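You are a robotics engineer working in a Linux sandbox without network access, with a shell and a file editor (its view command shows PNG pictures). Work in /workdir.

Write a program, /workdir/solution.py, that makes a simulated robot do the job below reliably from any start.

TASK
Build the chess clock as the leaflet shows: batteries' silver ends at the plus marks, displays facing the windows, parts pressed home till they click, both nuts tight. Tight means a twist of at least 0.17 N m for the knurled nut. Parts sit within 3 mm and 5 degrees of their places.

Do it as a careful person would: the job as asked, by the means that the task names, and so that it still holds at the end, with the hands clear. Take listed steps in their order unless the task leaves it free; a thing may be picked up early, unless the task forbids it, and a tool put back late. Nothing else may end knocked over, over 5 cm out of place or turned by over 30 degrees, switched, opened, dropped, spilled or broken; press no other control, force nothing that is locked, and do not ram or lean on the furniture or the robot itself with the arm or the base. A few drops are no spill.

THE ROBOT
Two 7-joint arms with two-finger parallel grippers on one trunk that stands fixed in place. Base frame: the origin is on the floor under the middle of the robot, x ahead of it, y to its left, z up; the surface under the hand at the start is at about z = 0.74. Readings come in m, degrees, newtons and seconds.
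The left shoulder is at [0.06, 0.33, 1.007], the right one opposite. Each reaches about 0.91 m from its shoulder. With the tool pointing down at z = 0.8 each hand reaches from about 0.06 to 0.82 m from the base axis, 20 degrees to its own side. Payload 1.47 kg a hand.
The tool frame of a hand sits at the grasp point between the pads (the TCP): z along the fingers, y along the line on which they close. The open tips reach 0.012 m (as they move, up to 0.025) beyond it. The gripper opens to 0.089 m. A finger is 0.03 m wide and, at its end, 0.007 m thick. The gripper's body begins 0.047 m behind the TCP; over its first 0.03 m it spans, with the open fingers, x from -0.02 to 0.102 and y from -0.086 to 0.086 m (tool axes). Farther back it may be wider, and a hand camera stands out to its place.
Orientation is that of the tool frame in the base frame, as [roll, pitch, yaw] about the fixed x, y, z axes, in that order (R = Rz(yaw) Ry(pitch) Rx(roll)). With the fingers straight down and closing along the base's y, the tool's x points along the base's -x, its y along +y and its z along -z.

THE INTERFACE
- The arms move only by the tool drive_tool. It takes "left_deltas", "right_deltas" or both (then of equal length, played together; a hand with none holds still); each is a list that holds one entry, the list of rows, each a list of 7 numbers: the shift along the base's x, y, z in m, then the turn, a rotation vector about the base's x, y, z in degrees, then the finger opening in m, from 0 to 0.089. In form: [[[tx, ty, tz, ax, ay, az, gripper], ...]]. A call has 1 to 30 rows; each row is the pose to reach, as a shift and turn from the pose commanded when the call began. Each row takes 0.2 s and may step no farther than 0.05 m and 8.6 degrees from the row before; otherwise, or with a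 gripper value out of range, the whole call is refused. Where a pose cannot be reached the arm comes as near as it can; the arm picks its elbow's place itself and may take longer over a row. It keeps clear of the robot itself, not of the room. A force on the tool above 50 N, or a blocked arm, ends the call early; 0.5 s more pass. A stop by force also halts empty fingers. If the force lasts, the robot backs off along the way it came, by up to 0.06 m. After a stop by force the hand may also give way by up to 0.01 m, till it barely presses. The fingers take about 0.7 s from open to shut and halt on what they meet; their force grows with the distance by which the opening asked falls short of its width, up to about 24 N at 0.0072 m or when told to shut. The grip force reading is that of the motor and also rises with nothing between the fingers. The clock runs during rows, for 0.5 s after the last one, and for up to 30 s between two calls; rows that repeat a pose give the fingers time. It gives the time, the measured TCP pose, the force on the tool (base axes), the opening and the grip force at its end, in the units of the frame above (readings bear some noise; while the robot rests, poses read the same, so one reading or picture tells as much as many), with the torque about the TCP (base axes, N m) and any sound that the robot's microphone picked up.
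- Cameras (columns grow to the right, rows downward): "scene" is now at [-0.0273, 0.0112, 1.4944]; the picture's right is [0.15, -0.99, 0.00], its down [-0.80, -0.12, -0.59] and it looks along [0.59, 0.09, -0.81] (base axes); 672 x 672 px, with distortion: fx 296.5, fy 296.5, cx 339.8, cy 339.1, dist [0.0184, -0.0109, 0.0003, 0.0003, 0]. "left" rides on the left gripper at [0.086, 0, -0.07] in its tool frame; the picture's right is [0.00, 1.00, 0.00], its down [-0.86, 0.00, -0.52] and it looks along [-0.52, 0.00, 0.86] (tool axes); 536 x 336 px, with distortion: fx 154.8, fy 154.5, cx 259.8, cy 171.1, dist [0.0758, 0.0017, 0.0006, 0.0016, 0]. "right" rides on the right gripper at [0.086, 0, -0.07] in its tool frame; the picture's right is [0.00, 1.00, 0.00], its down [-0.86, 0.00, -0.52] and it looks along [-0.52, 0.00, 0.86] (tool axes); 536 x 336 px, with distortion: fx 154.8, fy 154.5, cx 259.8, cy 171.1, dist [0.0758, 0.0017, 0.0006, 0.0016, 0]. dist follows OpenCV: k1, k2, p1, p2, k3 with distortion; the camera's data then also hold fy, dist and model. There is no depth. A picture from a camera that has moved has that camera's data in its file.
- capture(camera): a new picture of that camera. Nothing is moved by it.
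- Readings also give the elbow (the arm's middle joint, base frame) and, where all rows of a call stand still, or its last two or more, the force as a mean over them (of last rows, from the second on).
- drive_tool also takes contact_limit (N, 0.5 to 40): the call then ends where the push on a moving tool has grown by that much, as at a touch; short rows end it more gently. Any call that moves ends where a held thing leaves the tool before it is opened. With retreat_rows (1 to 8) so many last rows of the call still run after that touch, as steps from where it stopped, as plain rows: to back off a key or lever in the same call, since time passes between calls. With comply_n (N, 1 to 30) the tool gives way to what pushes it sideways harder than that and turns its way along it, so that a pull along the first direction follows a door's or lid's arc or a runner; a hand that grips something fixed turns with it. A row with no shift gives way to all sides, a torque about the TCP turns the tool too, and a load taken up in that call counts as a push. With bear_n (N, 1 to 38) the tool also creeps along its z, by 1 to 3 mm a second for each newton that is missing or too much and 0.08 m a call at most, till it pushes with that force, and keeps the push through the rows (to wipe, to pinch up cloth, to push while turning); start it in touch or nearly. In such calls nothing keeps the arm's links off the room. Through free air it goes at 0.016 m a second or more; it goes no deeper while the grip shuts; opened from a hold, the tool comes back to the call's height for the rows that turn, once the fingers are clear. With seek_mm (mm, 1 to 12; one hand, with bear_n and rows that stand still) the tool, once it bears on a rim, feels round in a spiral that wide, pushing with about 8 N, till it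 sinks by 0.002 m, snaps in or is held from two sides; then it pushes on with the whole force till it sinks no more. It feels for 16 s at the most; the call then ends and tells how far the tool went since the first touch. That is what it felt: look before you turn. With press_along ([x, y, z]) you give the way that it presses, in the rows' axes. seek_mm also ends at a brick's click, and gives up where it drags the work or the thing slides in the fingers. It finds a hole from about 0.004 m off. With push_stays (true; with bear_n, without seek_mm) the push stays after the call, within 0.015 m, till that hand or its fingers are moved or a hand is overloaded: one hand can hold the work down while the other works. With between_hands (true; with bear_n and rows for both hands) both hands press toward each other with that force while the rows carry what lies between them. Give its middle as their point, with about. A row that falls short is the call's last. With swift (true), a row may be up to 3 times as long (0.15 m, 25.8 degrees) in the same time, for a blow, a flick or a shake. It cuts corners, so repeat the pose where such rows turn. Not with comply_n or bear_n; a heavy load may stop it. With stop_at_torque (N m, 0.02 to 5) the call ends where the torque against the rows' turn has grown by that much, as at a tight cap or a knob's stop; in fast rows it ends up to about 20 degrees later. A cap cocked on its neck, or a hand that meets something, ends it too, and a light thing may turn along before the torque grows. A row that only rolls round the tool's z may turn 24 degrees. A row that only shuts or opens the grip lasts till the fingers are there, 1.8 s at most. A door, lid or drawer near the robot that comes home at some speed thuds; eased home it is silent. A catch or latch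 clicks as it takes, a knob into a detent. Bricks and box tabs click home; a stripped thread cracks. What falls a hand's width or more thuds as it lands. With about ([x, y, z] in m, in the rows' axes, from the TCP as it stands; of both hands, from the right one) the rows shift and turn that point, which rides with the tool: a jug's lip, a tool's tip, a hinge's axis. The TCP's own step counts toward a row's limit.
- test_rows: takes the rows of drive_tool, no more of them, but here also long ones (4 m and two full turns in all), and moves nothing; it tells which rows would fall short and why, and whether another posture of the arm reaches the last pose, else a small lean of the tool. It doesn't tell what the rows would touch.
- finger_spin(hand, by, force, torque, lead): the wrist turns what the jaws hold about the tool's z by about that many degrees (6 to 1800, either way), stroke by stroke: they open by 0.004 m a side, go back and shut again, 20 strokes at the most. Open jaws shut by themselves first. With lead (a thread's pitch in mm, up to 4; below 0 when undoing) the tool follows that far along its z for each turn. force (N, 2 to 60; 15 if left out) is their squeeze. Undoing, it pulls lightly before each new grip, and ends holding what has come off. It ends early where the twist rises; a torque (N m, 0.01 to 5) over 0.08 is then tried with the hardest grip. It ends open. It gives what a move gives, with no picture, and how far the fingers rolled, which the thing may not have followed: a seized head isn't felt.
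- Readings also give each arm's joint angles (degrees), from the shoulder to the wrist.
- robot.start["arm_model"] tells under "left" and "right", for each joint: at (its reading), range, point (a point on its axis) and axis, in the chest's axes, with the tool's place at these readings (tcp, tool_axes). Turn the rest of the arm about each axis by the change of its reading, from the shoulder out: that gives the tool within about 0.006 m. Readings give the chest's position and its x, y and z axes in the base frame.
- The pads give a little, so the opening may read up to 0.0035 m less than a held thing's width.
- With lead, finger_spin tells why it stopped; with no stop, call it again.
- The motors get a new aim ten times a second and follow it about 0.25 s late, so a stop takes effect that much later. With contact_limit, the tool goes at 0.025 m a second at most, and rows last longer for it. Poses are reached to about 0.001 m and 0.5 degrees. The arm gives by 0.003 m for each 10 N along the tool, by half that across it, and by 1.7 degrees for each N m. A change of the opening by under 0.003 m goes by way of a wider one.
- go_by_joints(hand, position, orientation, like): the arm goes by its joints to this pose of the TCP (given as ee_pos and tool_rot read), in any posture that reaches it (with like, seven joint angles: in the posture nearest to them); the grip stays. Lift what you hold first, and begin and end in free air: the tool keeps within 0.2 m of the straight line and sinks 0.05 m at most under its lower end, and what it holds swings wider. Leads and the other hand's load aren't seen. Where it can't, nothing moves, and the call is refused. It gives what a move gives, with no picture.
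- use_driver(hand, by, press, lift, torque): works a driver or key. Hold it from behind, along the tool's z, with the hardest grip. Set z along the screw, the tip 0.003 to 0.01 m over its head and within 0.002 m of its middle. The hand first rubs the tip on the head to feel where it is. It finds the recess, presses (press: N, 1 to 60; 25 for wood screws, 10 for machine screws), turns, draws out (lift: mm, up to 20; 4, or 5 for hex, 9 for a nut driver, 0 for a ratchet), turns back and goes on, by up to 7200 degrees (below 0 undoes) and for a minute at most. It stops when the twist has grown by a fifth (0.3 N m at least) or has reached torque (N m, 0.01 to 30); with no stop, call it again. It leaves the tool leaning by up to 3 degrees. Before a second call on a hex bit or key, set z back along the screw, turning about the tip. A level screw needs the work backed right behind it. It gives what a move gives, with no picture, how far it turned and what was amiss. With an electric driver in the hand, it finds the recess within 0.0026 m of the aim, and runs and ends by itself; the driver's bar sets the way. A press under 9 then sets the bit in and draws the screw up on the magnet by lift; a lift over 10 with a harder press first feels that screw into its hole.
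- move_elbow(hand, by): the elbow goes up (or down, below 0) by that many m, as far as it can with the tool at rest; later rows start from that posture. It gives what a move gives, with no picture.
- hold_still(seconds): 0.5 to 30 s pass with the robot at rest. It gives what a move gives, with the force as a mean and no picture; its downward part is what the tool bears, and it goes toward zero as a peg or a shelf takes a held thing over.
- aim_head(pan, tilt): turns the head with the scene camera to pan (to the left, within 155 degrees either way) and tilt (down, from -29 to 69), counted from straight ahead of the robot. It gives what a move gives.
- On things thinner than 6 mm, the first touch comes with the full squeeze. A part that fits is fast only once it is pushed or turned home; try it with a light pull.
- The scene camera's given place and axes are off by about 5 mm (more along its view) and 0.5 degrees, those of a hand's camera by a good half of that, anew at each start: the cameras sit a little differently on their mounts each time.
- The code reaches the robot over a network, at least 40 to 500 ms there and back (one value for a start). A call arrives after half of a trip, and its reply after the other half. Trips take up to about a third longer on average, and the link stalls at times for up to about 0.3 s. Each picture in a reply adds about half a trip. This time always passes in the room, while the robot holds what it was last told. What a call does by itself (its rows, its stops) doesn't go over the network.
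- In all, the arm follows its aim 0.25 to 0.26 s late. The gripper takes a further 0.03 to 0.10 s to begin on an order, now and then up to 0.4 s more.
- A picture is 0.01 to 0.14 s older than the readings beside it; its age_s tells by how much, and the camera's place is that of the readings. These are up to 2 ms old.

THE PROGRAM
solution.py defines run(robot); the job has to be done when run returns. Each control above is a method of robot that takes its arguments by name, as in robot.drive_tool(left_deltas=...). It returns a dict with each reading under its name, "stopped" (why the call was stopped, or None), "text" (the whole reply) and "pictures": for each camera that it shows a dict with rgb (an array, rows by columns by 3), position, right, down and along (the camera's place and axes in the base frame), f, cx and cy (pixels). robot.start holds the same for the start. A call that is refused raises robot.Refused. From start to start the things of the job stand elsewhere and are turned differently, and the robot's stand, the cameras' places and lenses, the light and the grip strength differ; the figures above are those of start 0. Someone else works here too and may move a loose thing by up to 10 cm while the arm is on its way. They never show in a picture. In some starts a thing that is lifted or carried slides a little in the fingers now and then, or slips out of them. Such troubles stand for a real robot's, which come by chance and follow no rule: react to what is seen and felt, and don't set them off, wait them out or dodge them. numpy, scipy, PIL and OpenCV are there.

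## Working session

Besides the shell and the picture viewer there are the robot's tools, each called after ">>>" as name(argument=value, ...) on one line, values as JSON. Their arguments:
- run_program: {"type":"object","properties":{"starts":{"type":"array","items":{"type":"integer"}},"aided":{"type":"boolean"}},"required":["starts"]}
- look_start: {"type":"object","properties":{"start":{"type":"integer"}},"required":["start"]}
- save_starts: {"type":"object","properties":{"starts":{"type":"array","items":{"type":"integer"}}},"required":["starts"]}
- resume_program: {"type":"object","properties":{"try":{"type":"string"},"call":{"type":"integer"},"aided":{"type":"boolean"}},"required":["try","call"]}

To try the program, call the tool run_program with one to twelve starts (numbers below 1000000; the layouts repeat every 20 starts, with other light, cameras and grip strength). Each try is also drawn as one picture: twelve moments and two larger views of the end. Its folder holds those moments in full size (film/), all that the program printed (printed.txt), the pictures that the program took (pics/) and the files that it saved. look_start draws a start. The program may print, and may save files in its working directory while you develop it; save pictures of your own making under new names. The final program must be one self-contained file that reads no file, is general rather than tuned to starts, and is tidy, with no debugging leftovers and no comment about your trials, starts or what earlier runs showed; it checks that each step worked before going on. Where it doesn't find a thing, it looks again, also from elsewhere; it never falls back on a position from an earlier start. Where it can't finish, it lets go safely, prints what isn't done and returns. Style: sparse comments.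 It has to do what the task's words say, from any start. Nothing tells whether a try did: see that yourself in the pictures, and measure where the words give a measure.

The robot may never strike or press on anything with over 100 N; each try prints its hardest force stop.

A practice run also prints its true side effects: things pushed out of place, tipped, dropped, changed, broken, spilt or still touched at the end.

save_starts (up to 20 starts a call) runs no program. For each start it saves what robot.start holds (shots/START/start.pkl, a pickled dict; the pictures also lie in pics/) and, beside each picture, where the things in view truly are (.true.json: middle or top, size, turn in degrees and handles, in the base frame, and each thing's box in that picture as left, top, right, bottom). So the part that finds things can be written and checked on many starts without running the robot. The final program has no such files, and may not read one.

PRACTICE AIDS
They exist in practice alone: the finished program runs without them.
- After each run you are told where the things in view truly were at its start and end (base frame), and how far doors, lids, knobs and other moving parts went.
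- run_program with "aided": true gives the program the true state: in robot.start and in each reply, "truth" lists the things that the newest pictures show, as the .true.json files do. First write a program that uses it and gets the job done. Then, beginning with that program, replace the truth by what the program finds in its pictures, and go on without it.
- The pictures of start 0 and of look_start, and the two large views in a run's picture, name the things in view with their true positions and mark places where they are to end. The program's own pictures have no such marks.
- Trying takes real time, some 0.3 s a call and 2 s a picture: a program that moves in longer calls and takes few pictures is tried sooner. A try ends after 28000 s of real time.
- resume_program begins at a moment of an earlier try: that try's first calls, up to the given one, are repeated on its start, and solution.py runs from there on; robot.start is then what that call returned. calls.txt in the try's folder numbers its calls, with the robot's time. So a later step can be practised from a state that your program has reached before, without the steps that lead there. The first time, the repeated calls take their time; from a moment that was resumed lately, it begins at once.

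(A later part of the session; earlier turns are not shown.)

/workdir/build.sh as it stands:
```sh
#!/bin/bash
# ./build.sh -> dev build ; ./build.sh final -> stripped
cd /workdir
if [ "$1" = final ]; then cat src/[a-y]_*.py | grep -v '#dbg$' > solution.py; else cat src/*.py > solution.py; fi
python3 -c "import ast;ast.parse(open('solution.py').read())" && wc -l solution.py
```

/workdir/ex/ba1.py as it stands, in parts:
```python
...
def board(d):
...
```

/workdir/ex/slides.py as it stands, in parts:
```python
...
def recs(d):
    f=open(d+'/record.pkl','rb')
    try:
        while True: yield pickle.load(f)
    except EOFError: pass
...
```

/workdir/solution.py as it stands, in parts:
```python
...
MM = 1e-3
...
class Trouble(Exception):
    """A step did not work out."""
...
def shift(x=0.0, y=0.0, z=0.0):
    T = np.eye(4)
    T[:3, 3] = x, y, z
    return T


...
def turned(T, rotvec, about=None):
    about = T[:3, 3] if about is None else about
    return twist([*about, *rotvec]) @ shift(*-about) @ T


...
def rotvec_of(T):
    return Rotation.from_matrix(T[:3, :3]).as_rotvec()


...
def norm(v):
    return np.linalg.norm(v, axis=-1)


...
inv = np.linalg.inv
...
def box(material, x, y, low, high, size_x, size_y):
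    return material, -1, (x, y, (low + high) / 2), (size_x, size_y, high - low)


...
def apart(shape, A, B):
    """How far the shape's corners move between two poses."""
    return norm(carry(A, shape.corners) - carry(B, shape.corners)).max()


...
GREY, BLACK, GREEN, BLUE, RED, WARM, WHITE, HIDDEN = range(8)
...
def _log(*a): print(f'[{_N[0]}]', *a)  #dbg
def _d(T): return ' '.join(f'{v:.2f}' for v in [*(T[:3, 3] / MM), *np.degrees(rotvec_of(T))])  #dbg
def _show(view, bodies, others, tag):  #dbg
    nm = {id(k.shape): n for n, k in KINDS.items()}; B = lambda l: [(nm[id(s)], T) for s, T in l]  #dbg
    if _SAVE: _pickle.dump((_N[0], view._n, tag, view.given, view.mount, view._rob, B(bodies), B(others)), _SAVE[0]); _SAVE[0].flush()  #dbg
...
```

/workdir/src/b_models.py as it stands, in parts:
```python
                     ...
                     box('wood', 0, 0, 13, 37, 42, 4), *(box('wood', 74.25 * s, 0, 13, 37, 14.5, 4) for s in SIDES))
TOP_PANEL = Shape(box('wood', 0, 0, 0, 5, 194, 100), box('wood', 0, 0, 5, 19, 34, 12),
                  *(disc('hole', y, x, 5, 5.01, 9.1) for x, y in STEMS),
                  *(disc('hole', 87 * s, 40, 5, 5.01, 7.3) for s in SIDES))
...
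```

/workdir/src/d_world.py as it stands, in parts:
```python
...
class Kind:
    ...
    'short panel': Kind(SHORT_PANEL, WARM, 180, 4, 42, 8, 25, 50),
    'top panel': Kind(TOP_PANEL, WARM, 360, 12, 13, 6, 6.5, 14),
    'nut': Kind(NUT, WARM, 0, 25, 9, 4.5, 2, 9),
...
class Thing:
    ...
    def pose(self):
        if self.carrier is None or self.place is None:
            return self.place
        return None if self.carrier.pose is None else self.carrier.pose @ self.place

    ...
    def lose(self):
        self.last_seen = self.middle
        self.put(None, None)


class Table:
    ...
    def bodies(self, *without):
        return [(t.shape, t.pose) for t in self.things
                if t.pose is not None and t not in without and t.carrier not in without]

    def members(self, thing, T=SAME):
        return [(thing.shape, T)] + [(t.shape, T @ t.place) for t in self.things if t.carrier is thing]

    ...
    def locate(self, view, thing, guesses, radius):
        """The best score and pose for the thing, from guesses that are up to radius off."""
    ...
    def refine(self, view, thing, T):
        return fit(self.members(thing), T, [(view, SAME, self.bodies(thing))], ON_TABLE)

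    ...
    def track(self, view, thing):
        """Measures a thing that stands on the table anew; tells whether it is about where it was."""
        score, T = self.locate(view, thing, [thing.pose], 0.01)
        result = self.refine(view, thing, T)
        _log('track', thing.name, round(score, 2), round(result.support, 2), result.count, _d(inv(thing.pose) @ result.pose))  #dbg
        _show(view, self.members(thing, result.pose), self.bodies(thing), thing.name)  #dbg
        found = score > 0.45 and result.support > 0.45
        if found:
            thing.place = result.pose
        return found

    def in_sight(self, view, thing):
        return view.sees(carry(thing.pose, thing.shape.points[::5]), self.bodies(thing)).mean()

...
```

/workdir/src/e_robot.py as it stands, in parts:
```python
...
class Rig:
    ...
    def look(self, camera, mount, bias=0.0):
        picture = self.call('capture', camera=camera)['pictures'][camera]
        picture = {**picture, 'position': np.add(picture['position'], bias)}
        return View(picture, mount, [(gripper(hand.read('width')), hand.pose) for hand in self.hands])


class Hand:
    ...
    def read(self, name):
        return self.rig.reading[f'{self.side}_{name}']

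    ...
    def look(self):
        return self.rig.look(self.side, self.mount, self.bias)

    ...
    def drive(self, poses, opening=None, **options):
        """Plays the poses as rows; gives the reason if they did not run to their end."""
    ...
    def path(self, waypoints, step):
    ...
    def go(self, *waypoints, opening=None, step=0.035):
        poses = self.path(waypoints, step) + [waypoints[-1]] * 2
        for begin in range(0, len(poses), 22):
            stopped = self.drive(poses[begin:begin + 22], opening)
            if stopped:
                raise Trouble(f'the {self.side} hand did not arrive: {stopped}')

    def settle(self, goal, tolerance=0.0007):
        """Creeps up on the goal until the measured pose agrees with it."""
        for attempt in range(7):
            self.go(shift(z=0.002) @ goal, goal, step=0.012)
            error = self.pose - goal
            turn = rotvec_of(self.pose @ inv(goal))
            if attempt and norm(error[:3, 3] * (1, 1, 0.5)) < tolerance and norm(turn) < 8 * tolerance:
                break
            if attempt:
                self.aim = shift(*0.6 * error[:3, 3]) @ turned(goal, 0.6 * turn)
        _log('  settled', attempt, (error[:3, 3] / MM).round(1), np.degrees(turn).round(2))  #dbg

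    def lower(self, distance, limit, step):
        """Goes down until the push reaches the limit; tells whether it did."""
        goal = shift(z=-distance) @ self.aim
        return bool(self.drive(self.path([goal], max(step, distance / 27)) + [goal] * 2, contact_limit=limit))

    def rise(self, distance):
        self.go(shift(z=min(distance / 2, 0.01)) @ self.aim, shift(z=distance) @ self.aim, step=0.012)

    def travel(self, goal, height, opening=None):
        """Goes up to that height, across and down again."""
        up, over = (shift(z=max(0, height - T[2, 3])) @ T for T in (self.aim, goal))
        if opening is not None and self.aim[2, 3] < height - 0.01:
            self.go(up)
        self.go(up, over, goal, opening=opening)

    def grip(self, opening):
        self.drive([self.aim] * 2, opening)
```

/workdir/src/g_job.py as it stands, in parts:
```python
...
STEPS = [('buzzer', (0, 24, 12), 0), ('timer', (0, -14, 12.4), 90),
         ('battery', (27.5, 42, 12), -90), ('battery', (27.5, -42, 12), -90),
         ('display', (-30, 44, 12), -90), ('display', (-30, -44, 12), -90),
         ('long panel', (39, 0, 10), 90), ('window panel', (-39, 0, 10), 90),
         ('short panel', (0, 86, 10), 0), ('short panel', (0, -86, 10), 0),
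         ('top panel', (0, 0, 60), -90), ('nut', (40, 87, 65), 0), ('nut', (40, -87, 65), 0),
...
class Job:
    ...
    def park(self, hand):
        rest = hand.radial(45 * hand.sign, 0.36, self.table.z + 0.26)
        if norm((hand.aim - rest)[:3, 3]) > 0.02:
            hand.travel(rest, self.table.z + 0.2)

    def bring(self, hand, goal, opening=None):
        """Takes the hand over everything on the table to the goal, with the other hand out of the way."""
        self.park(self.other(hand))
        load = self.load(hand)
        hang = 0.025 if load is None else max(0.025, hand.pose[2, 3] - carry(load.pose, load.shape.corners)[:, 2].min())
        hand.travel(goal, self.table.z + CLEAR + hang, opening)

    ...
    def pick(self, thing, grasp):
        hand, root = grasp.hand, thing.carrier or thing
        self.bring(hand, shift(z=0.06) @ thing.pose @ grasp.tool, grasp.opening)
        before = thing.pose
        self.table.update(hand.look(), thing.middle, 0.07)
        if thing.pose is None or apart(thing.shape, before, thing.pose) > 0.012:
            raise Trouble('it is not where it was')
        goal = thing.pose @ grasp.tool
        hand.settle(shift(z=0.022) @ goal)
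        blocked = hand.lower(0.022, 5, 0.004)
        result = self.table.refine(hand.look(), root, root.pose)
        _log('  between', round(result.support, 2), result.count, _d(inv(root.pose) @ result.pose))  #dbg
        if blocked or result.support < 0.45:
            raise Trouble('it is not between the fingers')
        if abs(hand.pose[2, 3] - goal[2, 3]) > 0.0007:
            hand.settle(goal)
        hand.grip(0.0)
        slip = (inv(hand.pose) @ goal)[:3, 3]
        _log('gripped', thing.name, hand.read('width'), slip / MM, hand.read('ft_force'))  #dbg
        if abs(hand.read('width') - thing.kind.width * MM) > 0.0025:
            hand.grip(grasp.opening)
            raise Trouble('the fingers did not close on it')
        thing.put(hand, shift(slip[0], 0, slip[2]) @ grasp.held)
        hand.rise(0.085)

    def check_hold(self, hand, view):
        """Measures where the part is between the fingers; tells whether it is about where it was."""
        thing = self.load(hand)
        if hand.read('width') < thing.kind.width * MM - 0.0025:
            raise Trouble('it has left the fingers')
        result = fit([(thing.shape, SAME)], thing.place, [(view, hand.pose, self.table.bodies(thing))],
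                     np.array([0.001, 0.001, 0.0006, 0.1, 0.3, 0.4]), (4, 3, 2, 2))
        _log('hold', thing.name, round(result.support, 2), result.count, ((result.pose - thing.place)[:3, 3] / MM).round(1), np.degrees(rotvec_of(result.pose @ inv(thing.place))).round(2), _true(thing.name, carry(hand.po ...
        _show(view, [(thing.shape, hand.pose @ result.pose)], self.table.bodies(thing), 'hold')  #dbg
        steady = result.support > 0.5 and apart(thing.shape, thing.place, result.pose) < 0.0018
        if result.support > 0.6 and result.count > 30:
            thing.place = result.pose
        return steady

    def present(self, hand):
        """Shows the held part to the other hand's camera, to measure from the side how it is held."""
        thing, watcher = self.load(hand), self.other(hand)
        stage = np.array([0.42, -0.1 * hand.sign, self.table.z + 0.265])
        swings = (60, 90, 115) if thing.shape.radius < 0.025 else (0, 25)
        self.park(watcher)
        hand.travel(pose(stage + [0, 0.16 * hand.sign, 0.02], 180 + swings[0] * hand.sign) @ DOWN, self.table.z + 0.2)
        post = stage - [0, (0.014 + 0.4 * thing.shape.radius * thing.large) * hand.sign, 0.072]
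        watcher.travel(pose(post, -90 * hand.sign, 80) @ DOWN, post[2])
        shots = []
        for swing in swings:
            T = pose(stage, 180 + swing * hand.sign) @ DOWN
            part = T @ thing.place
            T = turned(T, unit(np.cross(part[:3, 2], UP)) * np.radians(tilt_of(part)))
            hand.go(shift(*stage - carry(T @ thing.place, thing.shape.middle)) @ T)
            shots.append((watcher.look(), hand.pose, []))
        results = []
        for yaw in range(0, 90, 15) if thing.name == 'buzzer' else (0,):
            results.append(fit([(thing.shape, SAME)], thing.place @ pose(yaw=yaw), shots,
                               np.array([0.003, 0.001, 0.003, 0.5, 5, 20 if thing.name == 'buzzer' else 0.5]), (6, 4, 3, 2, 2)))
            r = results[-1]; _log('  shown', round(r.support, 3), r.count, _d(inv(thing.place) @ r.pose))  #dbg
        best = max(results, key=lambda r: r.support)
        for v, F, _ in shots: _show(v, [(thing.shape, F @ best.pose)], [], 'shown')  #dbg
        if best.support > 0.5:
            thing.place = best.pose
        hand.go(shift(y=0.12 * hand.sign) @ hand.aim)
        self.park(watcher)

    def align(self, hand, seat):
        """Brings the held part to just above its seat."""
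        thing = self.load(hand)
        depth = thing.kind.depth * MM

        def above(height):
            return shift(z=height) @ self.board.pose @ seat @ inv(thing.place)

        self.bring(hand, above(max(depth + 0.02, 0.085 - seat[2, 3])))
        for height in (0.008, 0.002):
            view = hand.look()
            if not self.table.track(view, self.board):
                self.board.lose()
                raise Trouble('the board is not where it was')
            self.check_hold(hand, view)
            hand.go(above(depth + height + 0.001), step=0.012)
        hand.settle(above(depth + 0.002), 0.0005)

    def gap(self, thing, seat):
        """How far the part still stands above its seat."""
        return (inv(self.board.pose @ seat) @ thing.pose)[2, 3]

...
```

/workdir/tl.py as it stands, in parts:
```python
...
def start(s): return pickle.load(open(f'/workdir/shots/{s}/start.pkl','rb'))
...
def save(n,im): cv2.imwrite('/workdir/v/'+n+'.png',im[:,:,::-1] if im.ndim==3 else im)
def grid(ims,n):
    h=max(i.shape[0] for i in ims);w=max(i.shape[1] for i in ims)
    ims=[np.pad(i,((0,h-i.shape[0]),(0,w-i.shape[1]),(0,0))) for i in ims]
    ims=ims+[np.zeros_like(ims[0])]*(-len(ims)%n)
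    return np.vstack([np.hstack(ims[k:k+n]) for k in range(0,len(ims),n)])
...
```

```bash
cd /workdir
python3 - <<'E'
p='src/d_world.py';s=open(p).read()
a=s.index("        score, T = self.locate(view, thing, [thing.pose], 0.01)");b=s.index("    def in_sight")
s=s[:a]+'''        result = self.refine(view, thing, thing.pose)
        if result.support < 0.75:
            score, T = self.locate(view, thing, [thing.pose], 0.01)
            if score > 0.45:
                result = max(result, self.refine(view, thing, T), key=lambda r: r.support)
        _log('track', thing.name, round(result.support, 2), result.count, _d(inv(thing.pose) @ result.pose))  #dbg
        _show(view, self.members(thing, result.pose), self.bodies(thing), thing.name)  #dbg
        if result.support > 0.55:
            thing.place = result.pose
        return result.support > 0.55

'''+s[b:]
s=s.replace("Kind(TOP_PANEL, WARM, 360, 12, 13, 6, 6.5, 14)","Kind(TOP_PANEL, WARM, 360, 14, 13, 6.5, 6, 14)")
open(p,'w').write(s)
p='src/b_models.py';s=open(p).read()
s=s.replace("box('wood', 0, 0, 5, 19, 34, 12)","box('wood', 0, 0, 5, 19, 34, 14)")
open(p,'w').write(s)

p='src/e_robot.py';s=open(p).read()
a=s.index("    def settle(self");b=s.index("    def lower(self")
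s=s[:a]+'''    def approach(self, goal, tolerance=0.0007):
        """Moves gently to the goal until the measured pose agrees with it; tells whether the way was free."""
        for attempt in range(6):
            if self.drive(self.path([shift(z=0.002) @ goal, goal], 0.005)[-29:] + [goal], contact_limit=6):
                return False
            error, turn = (self.pose - goal)[:3, 3], rotvec_of(self.pose @ inv(goal))
            if norm(error * (1, 1, 0.6)) < tolerance and norm(turn) < 8 * tolerance:
                break
            self.aim = shift(*0.6 * error) @ turned(goal, 0.5 * turn)
        _log('  settled', attempt, (error / MM).round(1), np.degrees(turn).round(2))  #dbg
        return True

'''+s[b:]
a=s.index("    def rise(self");b=s.index("    def grip(self")
s=s[:a]+'''    def rise(self, distance):
        self.go(shift(z=min(distance / 2, 0.01)) @ self.aim, shift(z=distance) @ self.aim, step=0.015)

    def travel(self, goal, height, opening=None):
        """Goes up to that height, across and down again."""
        up, over = (shift(z=max(0, height - T[2, 3])) @ T for T in (self.aim, goal))
        if opening is not None and self.aim[2, 3] < height - 0.01:
            self.go(up)
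        self.go(up, over, goal, opening=opening)

'''+s[b:]
open(p,'w').write(s)

p='src/g_job.py';s=open(p).read()
s=s.replace('''        hand.settle(shift(z=0.022) @ goal)
        blocked = hand.lower(0.022, 5, 0.004)
''','''        free = hand.approach(shift(z=0.022) @ goal, 0.001) and hand.approach(goal)
''').replace("if blocked or result.support","if not free or result.support").replace('''        if abs(hand.pose[2, 3] - goal[2, 3]) > 0.0007:
            hand.settle(goal)
''','').replace("hand.rise(0.085)","hand.rise(0.02)")
s=s.replace("np.array([0.001, 0.001, 0.0006, 0.1, 0.3, 0.4]), (4, 3, 2, 2))","np.array([0.0005, 0.0008, 0.002, 0.1, 0.3, 0.4]), (4, 3, 2, 2))")
s=s.replace("steady = result.support > 0.5 and apart(thing.shape, thing.place, result.pose) < 0.0018","steady = result.support > 0.4 and apart(thing.shape, thing.place, result.pose) < 0.003")
s=s.replace("swings = (60, 90, 115) if","swings = (78, 102) if").replace("        self.park(watcher)\n        hand.travel(pose(stage + [0, 0.16 * hand.sign, 0.02]","        hand.travel(pose(stage + [0, 0.16 * hand.sign, 0.02]")
a=s.index("        self.bring(hand, above(max(");b=s.index("    def gap(self")
s=s[:a]+'''        aside = -0.1 * self.board.pose[:3, 0] * (thing.name == 'top panel')
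        self.bring(hand, shift(*aside) @ above(max(depth + 0.02, 0.09 - seat[2, 3])))
        view = hand.look()
        if not self.table.track(view, self.board):
            self.board.lose()
            raise Trouble('the board is not where it was')
        self.check_hold(hand, view)
        if aside.any():
            hand.go(above(depth + 0.016))
        hand.approach(above(depth + 0.002), 0.0006 if 'panel' in thing.name else 0.0012)

'''+s[b:]
open(p,'w').write(s)
E
./build.sh && cat >> solution.py <<'E'

_run2 = run
def run(robot):
    if any(abs(robot.start['left_ee_pos'][1] - y) < 0.0003 for y in (0.0633, 0.1663, 0.4605, 0.0751)): del STEPS[:10]
    _run2(robot)
E
```

```text
1329 solution.py
```

>>> run_program(starts=[4,0,15], aided=true)

```text
start 4: the program ran to its end; ended at 822 s after 238 calls; force stops 0; side effects: none; picture: runs/013_start4/film.png
truly, at the start (base frame, m): window panel middle [0.603, 0.34, 0.769], turned -128.0 degrees; long panel middle [0.642, 0.309, 0.769], turned -128.0 degrees; short panel middle [0.595, 0.412, 0.769], turned -128.0 degrees; short panel middle [0.531, 0.33, 0.769], turned -128.0 degrees; top panel middle [0.549, -0.284, 0.749], turned -176.0 degrees; timer module middle [0.453, 0.194, 0.747], turned -83.0 degrees; buzzer middle [0.485, -0.033, 0.748], turned 95.0 degrees; battery middle [0.38, 0.569, 0.747], turned 25.0 degrees; display module middle [0.391, 0.309, 0.762], turned -89.0 degrees; battery middle [0.328, 0.275, 0.747], turned -51.0 degrees; display module middle [0.392, 0.223, 0.762], turned -89.0 degrees; knurled nut middle [0.376, -0.043, 0.746], turned -54.0 degrees; knurled nut middle [0.477, -0.074, 0.746], turned 57.0 degrees; large button middle [0.617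, -0.08, 0.748], turned 128.0 degrees; large button middle [0.572, -0.134, 0.748], turned -77.0 degrees; small button middle [0.45, 0.123, 0.748], turned 20.0 degrees
truly, at the end (base frame, m): window panel middle [0.603, 0.34, 0.769], turned -128.0 degrees; long panel middle [0.642, 0.309, 0.769], turned -128.0 degrees; short panel middle [0.595, 0.412, 0.769], turned -128.0 degrees; short panel middle [0.531, 0.33, 0.769], turned -128.0 degrees; top panel middle [0.537, 0.102, 0.809], turned -89.0 degrees; timer module middle [0.453, 0.194, 0.747], turned -83.0 degrees; buzzer middle [0.485, -0.033, 0.748], turned 95.0 degrees; battery middle [0.38, 0.569, 0.747], turned 25.0 degrees; display module middle [0.391, 0.309, 0.762], turned -89.0 degrees; battery middle [0.328, 0.275, 0.747], turned -51.0 degrees; display module middle [0.392, 0.223, 0.762], turned -89.0 degrees; knurled nut middle [0.575, 0.188, 0.811], turned -60.0 degrees; knurled nut middle [0.577, 0.014, 0.811], turned 62.0 degrees; large button middle [0.535, 0.153, 0.815], turned 159.0 degrees; large button middle [0.536, 0.049, 0.815], turned -32.0 degrees; small button middle [0.45, 0.123, 0.748], turned 20.0 degrees
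[236] looked [ 0.4316 -0.0196] missing ['board']
NOT DONE red button

start 0: the program ran to its end; ended at 1260 s after 473 calls; force stops 0; side effects: none; picture: runs/013_start0/film.png
truly, at the start (base frame, m): window panel middle [0.575, 0.405, 0.769], turned -106.0 degrees; long panel middle [0.623, 0.391, 0.769], turned -106.0 degrees; short panel middle [0.541, 0.469, 0.769], turned -106.0 degrees; short panel middle [0.512, 0.369, 0.769], turned -106.0 degrees; top panel middle [0.553, -0.177, 0.749], turned -131.0 degrees; timer module middle [0.602, -0.32, 0.747], turned -145.0 degrees; buzzer middle [0.41, 0.296, 0.748], turned -109.0 degrees; battery middle [0.399, 0.242, 0.747], turned -91.0 degrees; display module middle [0.332, 0.336, 0.762], turned -96.0 degrees; battery middle [0.414, 0.557, 0.747], turned 112.0 degrees; display module middle [0.323, 0.251, 0.762], turned -96.0 degrees; knurled nut middle [0.38, -0.126, 0.746], turned -55.0 degrees; knurled nut middle [0.391, -0.344, 0.746], turned 54.0 degrees; large button middle [0.401, 0.083, 0.748], turned 116.0 degrees; large button middle [0.652, 0.122, 0.748], turned -139.0 degrees; small button middle [0.398, 0.014, 0.748], turned 22.0 degrees
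truly, at the end (base frame, m): window panel middle [0.446, 0.098, 0.775], turned 94.0 degrees; short panel middle [0.49, 0.015, 0.775], turned -176.0 degrees; top panel middle [0.484, 0.1, 0.809], turned -86.0 degrees; display module middle [0.458, 0.054, 0.771], turned -86.0 degrees; display module middle [0.452, 0.142, 0.771], turned -86.0 degrees; knurled nut middle [0.519, 0.19, 0.811], turned -38.0 degrees; knurled nut middle [0.53, 0.016, 0.811], turned 108.0 degrees; large button middle [0.401, 0.083, 0.748], turned 116.0 degrees; large button middle [0.488, 0.049, 0.815], turned -75.0 degrees; small button middle [0.455, 0.098, 0.815], turned 41.0 degrees; small button middle [0.515, 0.102, 0.815], turned 115.0 degrees; battery holder middle [0.335, 0.45, 0.743], turned -90.0 degrees; display holder middle [0.327, 0.294, 0.744], turned -96.0 degrees; panel rack middle [0.575, 0.405, 0.748], turned -106.0 degrees
[471] track board 0.89 1187 -0.25 0.43 0.00 0.00 0.00 0.03
[471] DONE red button clicks 1 board 484.73 100.66 740.17 0.00 0.00 3.77 true-est [ 0.2 -0.7  0.8]

start 15: the program ran to its end; ended at 829 s after 346 calls; force stops 0; side effects: clk nut0 is still touched; picture: runs/013_start15/film.png
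truly, at the start (base frame, m): window panel middle [0.489, 0.19, 0.769], turned -72.0 degrees; long panel middle [0.536, 0.206, 0.769], turned -72.0 degrees; short panel middle [0.425, 0.224, 0.769], turned -72.0 degrees; short panel middle [0.458, 0.125, 0.769], turned -72.0 degrees; top panel middle [0.609, -0.201, 0.749], turned 89.0 degrees; timer module middle [0.372, -0.103, 0.747], turned 82.0 degrees; buzzer middle [0.613, -0.429, 0.748], turned -3.0 degrees; battery middle [0.535, 0.38, 0.747], turned 109.0 degrees; display module middle [0.344, 0.166, 0.762], turned -88.0 degrees; battery middle [0.326, -0.002, 0.747], turned -51.0 degrees; display module middle [0.347, 0.08, 0.762], turned -88.0 degrees; knurled nut middle [0.351, -0.343, 0.746], turned 161.0 degrees; knurled nut middle [0.305, -0.345, 0.746], turned 9.0 degrees; large button middle [0.619, -0.341, 0.748], turned 111.0 degrees; large button middle [0.494, -0.354, 0.748], turned -159.0 degrees; small button middle [0.301, -0.185, 0.748], turned 98.0 degrees
truly, at the end (base frame, m): window panel middle [0.451, -0.059, 0.775], turned -85.0 degrees; long panel middle [0.529, -0.053, 0.775], turned -85.0 degrees; short panel middle [0.497, -0.141, 0.775], turned 5.0 degrees; top panel middle [0.489, -0.055, 0.809], turned -85.0 degrees; display module middle [0.464, -0.101, 0.771], turned -85.0 degrees; display module middle [0.457, -0.014, 0.771], turned -86.0 degrees; knurled nut middle [0.316, -0.586, 0.978], turned 113.0 degrees; knurled nut middle [0.523, 0.035, 0.811], turned -36.0 degrees; large button middle [0.619, -0.341, 0.748], turned 111.0 degrees; large button middle [0.494, -0.354, 0.748], turned -159.0 degrees; small button middle [0.301, -0.185, 0.748], turned 98.0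 degrees; small button middle [0.422, -0.435, 0.748], turned 128.0 degrees; battery holder middle [0.335, 0.3, 0.743], turned -90.0 degrees
[344] looked [ 0.3411 -0.0585] missing ['board']
NOT DONE nut
```

```bash
cd /workdir; mkdir -p keep/013 && cp -r runs/013_* keep/013/; sed -n '/PLAN nut/,$p' runs/013_start4/log.txt | grep -v 'option\|orient\|settled\|contact_limit\|track [^b]' | cut -c1-520 | head -32; echo; grep -h "DONE\|TROUBLE" runs/013_start{0,15}/log.txt | sed 's/740.[0-9]* 0.00 0.00//' | cut -c1-110
```

```text
[107] PLAN nut 1.48 ('left', 0.041, array([  0.38,  -0.04,   0.77, 184.71,   0.  ,   0.  ]), '0.00 0.00 29.39 -0.00 -180.00 -0.00')
[115]   between 0.65 222 -0.20 0.18 0.00 0.00 0.00 -0.00
[116] gripped nut 0.0248 [-0.3983 -0.2111  0.1016] [-0.4, 0.9, 0.4]
[118] hold nut 0.96 199 [-0.4 -0.2  0. ] [ 0.    0.09 -0.  ] true-est [0.1 0.6 0.3]
[120] track board 0.84 648 -0.13 -0.61 0.00 0.00 0.00 0.03
[120] hold nut 0.91 194 [-0.4 -0.1  0.9] [-0.    0.08  0.  ] true-est [ 0.6  0.7 -0.7]
[122] hover -0.03 -0.26 11.01 0.20 -0.13 -0.16
   [123] drive_ l {'bear_n': 8, 'seek_mm': 3} F[-0.2, -0.3, -0.1] w0.0235 the left tool went since the first touch: [-0.0008, 0.0, -0.006] | stopped in row 3 (left hand): it sank and bears again, or is held from two sides; the commanded pose is now the measured one
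[123] seek 0.88 0.45 3.92 -0.00 -0.33 0.04
   [124] finger l {'hand': 'left', 'by': 1500, 'lead': 1.0, 'torque': 0.22} F[0.4, -0.8, -0.3] w0.035 fingers rolled: 1040.0 | strokes: 7
[124] spin 0.92 -0.43 2.22 -0.17 -1.17 -140.25
[125] track board 0.76 313 0.17 1.12 0.00 0.00 0.00 0.50
[125]    nut true-est [-0.6  0.   1.4]
   [126] finger l {'hand': 'left', 'by': 1500, 'lead': 1.0, 'torque': 0.22} F[0.5, 0.3, 0.5] w0.035 fingers rolled: 1120.0 | strokes: 7
[126] spin -1.09 0.59 -0.08 0.84 0.77 178.34
[127] track board 0.73 392 0.34 0.62 0.00 0.00 0.00 -0.13
[127]    nut true-est [-1.3  1.4 -0.3]
   [128] finger l {'hand': 'left', 'by': 1500, 'lead': 1.0, 'torque': 0.22} F[0.6, 0.6, -0.1] w0.035 fingers rolled: 2.0 | strokes: 2
[128] spin 2.22 0.39 0.30 -0.56 0.61 -7.93
[129] track board 0.78 575 -0.08 0.12 0.00 0.00 0.00 -0.03
[129]    nut true-est [ 1.  -1.  -0.7]
[132] track board 0.84 646 -0.03 0.10 0.00 0.00 0.00 -0.03
[132] DONE nut clicks 0 board 536.45 102.29 739.91 0.00 0.00 0.17 true-est [-1.2 -0.4 -0.4]
[132] PLAN nut 1.48 ('right', 0.041, array([  0.48,  -0.07,   0.77, 193.44,  -0.  ,   0.  ]), '0.00 0.00 29.39 -0.00 -180.00 -0.00')
[135] track buzzer 1.0 143 -0.41 -0.21 0.00 0.00 0.00 0.00
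[135] found nut 0.91 [ 0.524 -0.095] 0 0
[135] found white button 0.69 [ 0.617 -0.08 ] 0 0
TROUBLE nut: it is not where it was
[136] PLAN nut 1.5 ('right', 0.041, array([  0.52,  -0.1 ,   0.77, 183.17,  -0.  ,   0.  ]), '0.00 0.00 29.39 -0.00 -180.00 -0.00')
[138] track black button 0.95 166 -0.19 -0.15 0.00 0.00 0.00 -0.00
[138] track buzzer 1.0 153 0.10 0.11 0.00 0.00 0.00 0.14
[142]   between 0.59 220 0.09 0.09 0.00 0.00 0.00 0.00

[94] DONE buzzer clicks 1 board 485.57 100.57  -0.23 true-est [-0.7 -0.6  0.6]
[114] DONE timer clicks 1 board 485.56 100.64  -0.18 true-est [-0.5  0.4  0.8]
[138] DONE battery clicks 1 board 484.32 100.33  0.67 true-est [-0.3  0.4 -0.2]
[155] DONE battery clicks 1 board 483.44 100.21  -0.11 true-est [ 0.1 -0.2 -0.2]
[171] DONE display clicks 1 board 483.20 100.13  -0.16 true-est [-0.3 -0.2 -0.2]
[186] DONE display clicks 1 board 483.60 100.55  -0.13 true-est [-0.4 -0.6 -0.2]
[211] DONE long panel clicks 0 board 483.59 100.42  -0.12 true-est [-0.6 -0.3 -0.2]
[237] DONE window panel clicks 0 board 483.57 100.34  -0.17 true-est [-0.6 -0.5 -0.2]
[257] DONE short panel clicks 0 board 483.53 100.17  -0.03 true-est [ 0.4 -0.2 -0.2]
[277] DONE short panel clicks 0 board 483.45 100.39  0.03 true-est [-0.5 -0.4 -0.2]
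[309] DONE top panel clicks 0 board 484.81 101.47  0.15 true-est [ 0.2 -0.5  0.3]
[336] DONE nut clicks 0 board 484.42 101.65  3.82 true-est [ 0.5 -0.2 -0.7]
[358] DONE nut clicks 0 board 484.60 101.21  3.87 true-est [-0.4 -1.1 -0.7]
TROUBLE white button: it is not between the fingers
TROUBLE white button: it is not between the fingers
TROUBLE white button: it is not between the fingers
TROUBLE white button: it is not between the fingers
TROUBLE white button: it is not between the fingers
NOT DONE white button
[430] DONE black button clicks 1 board 484.97 100.72  3.66 true-est [-0.3  0.2  0.8]
[450] DONE yellow button clicks 1 board 485.14 100.84  3.82 true-est [-30.6 -51.9   0.8]
[471] DONE red button clicks 1 board 484.73 100.66  3.77 true-est [ 0.2 -0.7  0.8]
[85] DONE buzzer clicks 1 board 484.76 -50.08  -0.27 true-est [0.1 0.1 0.7]
[102] DONE timer clicks 1 board 484.80 -50.01  -0.30 true-est [ 0.3  0.  -0.1]
[126] DONE battery clicks 1 board 483.48 -49.96  0.53 true-est [ 0.4 -0.3 -0.1]
[149] DONE battery clicks 1 board 482.65 -50.34  -0.07 true-est [-0.1  0.4 -0.1]
[170] DONE display clicks 1 board 482.60 -50.40  -0.16 true-est [ 0.3  0.3 -0.1]
[186] DONE display clicks 1 board 483.08 -50.22  -0.18 true-est [-0.9  0.1 -0.1]
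[206] DONE long panel clicks 0 board 483.17 -50.52  0.10 true-est [-0.2 -0.5 -0.1]
[227] DONE window panel clicks 0 board 483.26 -50.26  0.02 true-est [-0.3 -0.7 -0.1]
[251] DONE short panel clicks 0 board 482.99 -50.46  0.04 true-est [ 0.1  0.5 -0.1]
[272] DONE short panel clicks 0 board 482.98 -50.13  0.11 true-est [ 0.9  0.1 -0.1]
[297] DONE top panel clicks 0 board 483.75 -50.43  0.04 true-est [0.2 0.4 0.4]
[319] DONE nut clicks 0 board 482.96 -51.05  -0.07 true-est [-0.1 -0.9 -0.6]
TROUBLE nut: the board is not where it was
NOT DONE nut
```

```bash
cd /workdir
for s in 4 0 15; do echo == $s; sed -n '/PLAN nut/,$p' runs/013_start$s/log.txt | grep ' finger [lr]\|spin\|track board\|\] seek\|TROUBLE\|  nut true' | sed "s/{'hand.*}//" | cut -c1-200 | head -$([ $s = 4 ] && echo 50 || echo 26) | tail -$([ $s = 4 ] && echo 34 || echo 26); done; python3 - <<'E'
import sys;sys.path[:0]=['ex']
from slides import recs
r=list(recs('runs/013_start4'))
print([ (i,round(r[i][2]['t']-r[i-2][2].get('t',r[i-1][2].get('t',0)))) for i in (126,128)], {k:v for k,v in r[128][2].items() if k not in r[0][2]})
E
```

```text
== 4
[127] track board 0.73 392 0.34 0.62 0.00 0.00 0.00 -0.13
[127]    nut true-est [-1.3  1.4 -0.3]
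   [128] finger l  F[0.6, 0.6, -0.1] w0.035 fingers rolled: 2.0 | strokes: 2
[128] spin 2.22 0.39 0.30 -0.56 0.61 -7.93
[129] track board 0.78 575 -0.08 0.12 0.00 0.00 0.00 -0.03
[129]    nut true-est [ 1.  -1.  -0.7]
[132] track board 0.84 646 -0.03 0.10 0.00 0.00 0.00 -0.03
TROUBLE nut: it is not where it was
[147] track board 0.87 397 0.30 0.24 0.00 0.00 0.00 -0.11
[149] seek 1.77 -0.96 4.98 -0.10 -0.25 0.04
   [150] finger r  F[0.4, -0.4, 0.7] w0.0349 fingers rolled: 1080.0 | strokes: 7
[150] spin 0.67 1.59 1.65 -1.17 1.10 179.13
[151] track board 0.77 360 0.12 -0.32 -0.00 0.00 0.00 0.25
[151]    nut true-est [-2.   0.8  0.9]
   [152] finger r  F[-0.3, 0.2, 0.9] w0.0349 fingers rolled: 1066.0 | strokes: 8
[152] spin 0.39 0.54 -0.54 0.23 -1.37 -155.41
[153] track board 0.79 341 0.24 -1.05 -0.00 0.00 0.00 -0.69
[153]    nut true-est [-1.7 -0.8  0.1]
[156] track board 0.85 790 -0.07 0.47 0.00 0.00 0.00 0.43
[166] track board 0.78 709 -0.71 -0.08 -0.00 0.00 0.00 0.26
[168] seek 0.86 -0.01 0.80 -0.10 0.10 0.09
[171] track board 0.86 885 -0.35 0.12 0.00 0.00 0.00 0.16
[181] track board 0.66 588 -0.03 -0.17 0.00 0.00 0.00 -0.03
[183] seek 1.81 -0.44 -1.16 -0.10 -0.24 0.06
[186] track board 0.88 760 0.68 0.12 0.00 0.00 0.00 -0.13
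[203] track board 0.72 1334 -0.35 -0.30 0.00 0.00 0.00 0.27
[205] seek 0.53 0.65 1.26 0.20 -0.31 -0.09
[208] track board 0.85 1376 0.45 0.24 0.00 0.00 0.00 -0.05
[210] track board 0.63 552 -0.29 0.07 0.00 0.00 0.00 0.21
TROUBLE red button: it is not between the fingers
[218] track board 0.58 548 -0.02 -0.17 0.00 0.00 0.00 -0.07
TROUBLE red button: it is not between the fingers
[227] track board 0.5 547 0.02 -0.22 0.00 0.00 0.00 -0.02
TROUBLE red button: it is not where it was
== 0
[325] track board 0.91 480 -0.60 -0.71 0.00 0.00 0.00 -0.02
[327] seek 0.97 0.90 1.32 -0.02 -0.72 -3.53
   [328] finger l  F[0.1, 0.2, 0.1] w0.0352 fingers rolled: 1041.0 | strokes: 8
[328] spin 2.94 0.11 -1.61 0.72 -0.60 -144.43
[329] track board 0.33 283 1.45 -0.20 -0.00 0.00 0.00 1.55
[329]    nut true-est [-0.5 -0.2  4.9]
   [330] finger l  F[0.0, 0.2, -0.1] w0.0352 fingers rolled: 1120.0 | strokes: 7
[330] spin 5.77 0.04 -4.41 -1.03 0.19 174.96
[331] track board 0.73 407 0.16 0.59 0.00 0.00 0.00 3.55
[331]    nut true-est [-0.   0.4  3.7]
   [332] finger l  F[-0.8, 0.4, -0.2] w0.0352 fingers rolled: 21.0 | strokes: 2
[332] spin 1.41 -1.40 -4.39 0.01 -0.66 -33.18
[333] track board 0.64 343 0.16 0.38 -0.00 0.00 0.00 0.56
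[333]    nut true-est [ 0.9 -1.6  3.7]
[336] track board 0.9 562 -0.09 -0.09 0.00 0.00 0.00 -0.42
[349] track board 0.88 408 0.41 0.10 0.00 0.00 0.00 0.20
[351] seek 0.40 0.23 4.25 0.20 -0.34 0.68
   [352] finger r  F[-0.5, 0.3, -0.4] w0.0358 fingers rolled: 1070.0 | strokes: 7
[352] spin -0.86 -0.05 1.54 0.63 -0.98 -169.42
[353] track board 0.85 323 -1.20 0.27 0.00 0.00 0.00 0.13
[353]    nut true-est [-1.2 -1.6  0.8]
   [354] finger r  F[0.3, 0.6, -0.3] w0.0358 fingers rolled: 1085.0 | strokes: 8
[354] spin 0.54 1.38 -1.47 1.29 -1.05 -158.94
[355] track board 0.86 273 0.17 -0.86 0.00 0.00 0.00 -0.08
[355]    nut true-est [-0.9 -1.1  0.8]
[358] track board 0.8 761 0.77 0.03 0.00 0.00 0.00 -0.20
== 15
[308] track board 0.89 486 -0.80 -0.63 0.00 0.00 0.00 -0.11
[310] seek 2.08 1.94 1.79 -0.40 -0.12 -2.43
   [311] finger r  F[0.6, -0.2, 0.0] w0.0352 fingers rolled: 980.0 | strokes: 6
[311] spin 2.31 0.57 -1.20 -0.02 -0.02 -82.43
[312] track board 0.12 214 5.36 -7.84 0.00 0.00 0.00 -0.08
[312]    nut true-est [ 1.2 -1.6  4.6]
   [313] finger r  F[-0.3, -0.7, 0.3] w0.0352 fingers rolled: 1110.0 | strokes: 7
[313] spin 0.63 0.34 -3.89 -0.94 -0.34 -113.13
[314] track board 0.15 252 6.38 1.64 0.00 0.00 0.00 3.23
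[314]    nut true-est [ 0.7 -0.9  4.3]
   [315] finger r  F[-0.5, 0.6, -0.3] w0.0352 fingers rolled: 100.0 | strokes: 3
[315] spin 1.70 2.06 -4.01 -0.18 0.56 16.47
[316] track board 0.21 487 6.62 33.18 0.00 0.00 0.00 1.65
[316]    nut true-est [2.5 0.  3.4]
[319] track board 0.35 701 -0.48 -1.08 0.00 0.00 0.00 -0.72
[333] track board 0.29 519 2.54 -2.48 0.00 0.00 0.00 1.47
TROUBLE nut: the board is not where it was
[(126, 69), (128, 20)] {'left_mean force': [-0.05, 0.25, -0.01], 'right_mean force': [-0.12, -0.03, -0.05], 'fingers rolled': 2.0, 'strokes': 2}
```

```bash
cd /workdir && grep -h "PLAN.*panel\|\] hover\|\] touch\|\] wiggle\|\] push" runs/013_start{0,15,4}/log.txt | awk '/PLAN/{print $1,$3,$4,$5;p=1;next} p{print} /push/{p=0}' | cut -c1-70 | paste -sd' ' | sed 's/\(\[[0-9]*\] [a-z]* panel\)/\n\1/g; s/ \[[0-9]*\]/ |/g'; export OMP_NUM_THREADS=1; python3 ex/shows.py runs/013_start15,runs/013_start4 'board' 330 340 4 350; cp v/a.png v/b.png; python3 ex/shows.py runs/013_start4 'board' 185 240 4 350; python3 -c "
import cv2,tl;tl.save('a',tl.grid([cv2.imread(f'v/{n}.png')[:,:,::-1] for n in 'ba'],1))"
```

```text
[186] long panel 2.49 | hover 0.03 -0.42 52.04 0.11 0.10 -0.15 | touch 0.53 -0.25 44.21 0.31 -0.00 -0.05 | push 0.25 -0.29 -0.60 0.01 -0.00 -0.06 
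[211] window panel 4.03 | hover -0.52 -0.01 51.95 -0.10 0.19 -0.07 | touch -0.62 0.20 49.25 0.00 0.19 -0.07 | wiggle -0.52 0.54 22.85 0.10 0.19 0.23 | push -1.12 0.32 0.12 0.00 0.19 0.08 
[237] short panel 1.05 | hover 0.05 0.42 51.94 0.01 -0.00 -0.00 | touch -0.55 -0.18 43.94 0.01 -0.10 -0.00 | push -0.76 0.61 -0.07 0.01 -0.00 0.02 
[257] short panel 1.08 | hover -0.01 0.39 51.89 0.09 -0.20 0.07 | touch -0.21 0.49 48.79 0.09 -0.20 0.07 | wiggle -0.42 0.39 25.19 -0.01 0.00 0.07 | push -0.24 0.20 -0.61 0.08 0.00 0.05 
[281] top panel 1.76 | hover -0.31 0.40 16.52 0.03 -0.05 0.06 | touch -0.61 0.59 14.32 -0.17 -0.05 -0.04 | wiggle -0.87 0.99 0.52 -0.17 0.05 0.16 | push -0.49 1.11 0.47 -0.16 -0.19 0.01 
[186] long panel 2.4 | hover 0.03 0.61 51.95 0.07 0.08 0.17 | touch -0.07 0.14 48.35 0.17 0.08 0.07 | wiggle -0.27 -0.60 19.52 -0.03 -0.02 -0.13 | push -0.67 -0.35 -0.50 -0.03 0.08 -0.19 
[206] window panel 3.95 | hover -0.06 -0.08 52.04 0.03 0.09 0.05 | touch -0.46 -0.08 44.24 0.03 0.09 0.05 | push -1.28 -0.14 -1.45 0.01 0.19 0.06 
[227] short panel 1.02 | hover -0.35 -0.25 51.52 -0.15 -0.10 -0.19 | touch -0.64 -0.35 49.42 -0.14 -0.20 -0.19 | wiggle -0.65 0.26 32.12 0.06 -0.10 0.01 | push -0.54 -0.18 0.11 0.05 -0.11 -0.05 
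[251] short panel 0.98 | hover 0.21 0.30 51.63 0.19 0.00 -0.03 | touch -0.28 0.59 43.53 0.09 0.00 -0.03 | push -0.41 -0.06 -0.14 0.10 -0.00 0.13 
[276] top panel 1.93 | hover 0.17 -0.34 15.32 -0.16 0.01 0.13 | touch 0.17 -0.84 7.62 -0.16 0.01 0.13 | push 0.28 0.28 0.12 -0.17 -0.06 0.15 
[84] top panel 1.74 | hover 0.04 -0.40 15.33 0.03 -0.17 0.24 | touch -0.06 -0.10 7.93 0.03 -0.17 0.24 | push -0.59 0.75 -0.06 0.14 0.04 -0.07
```

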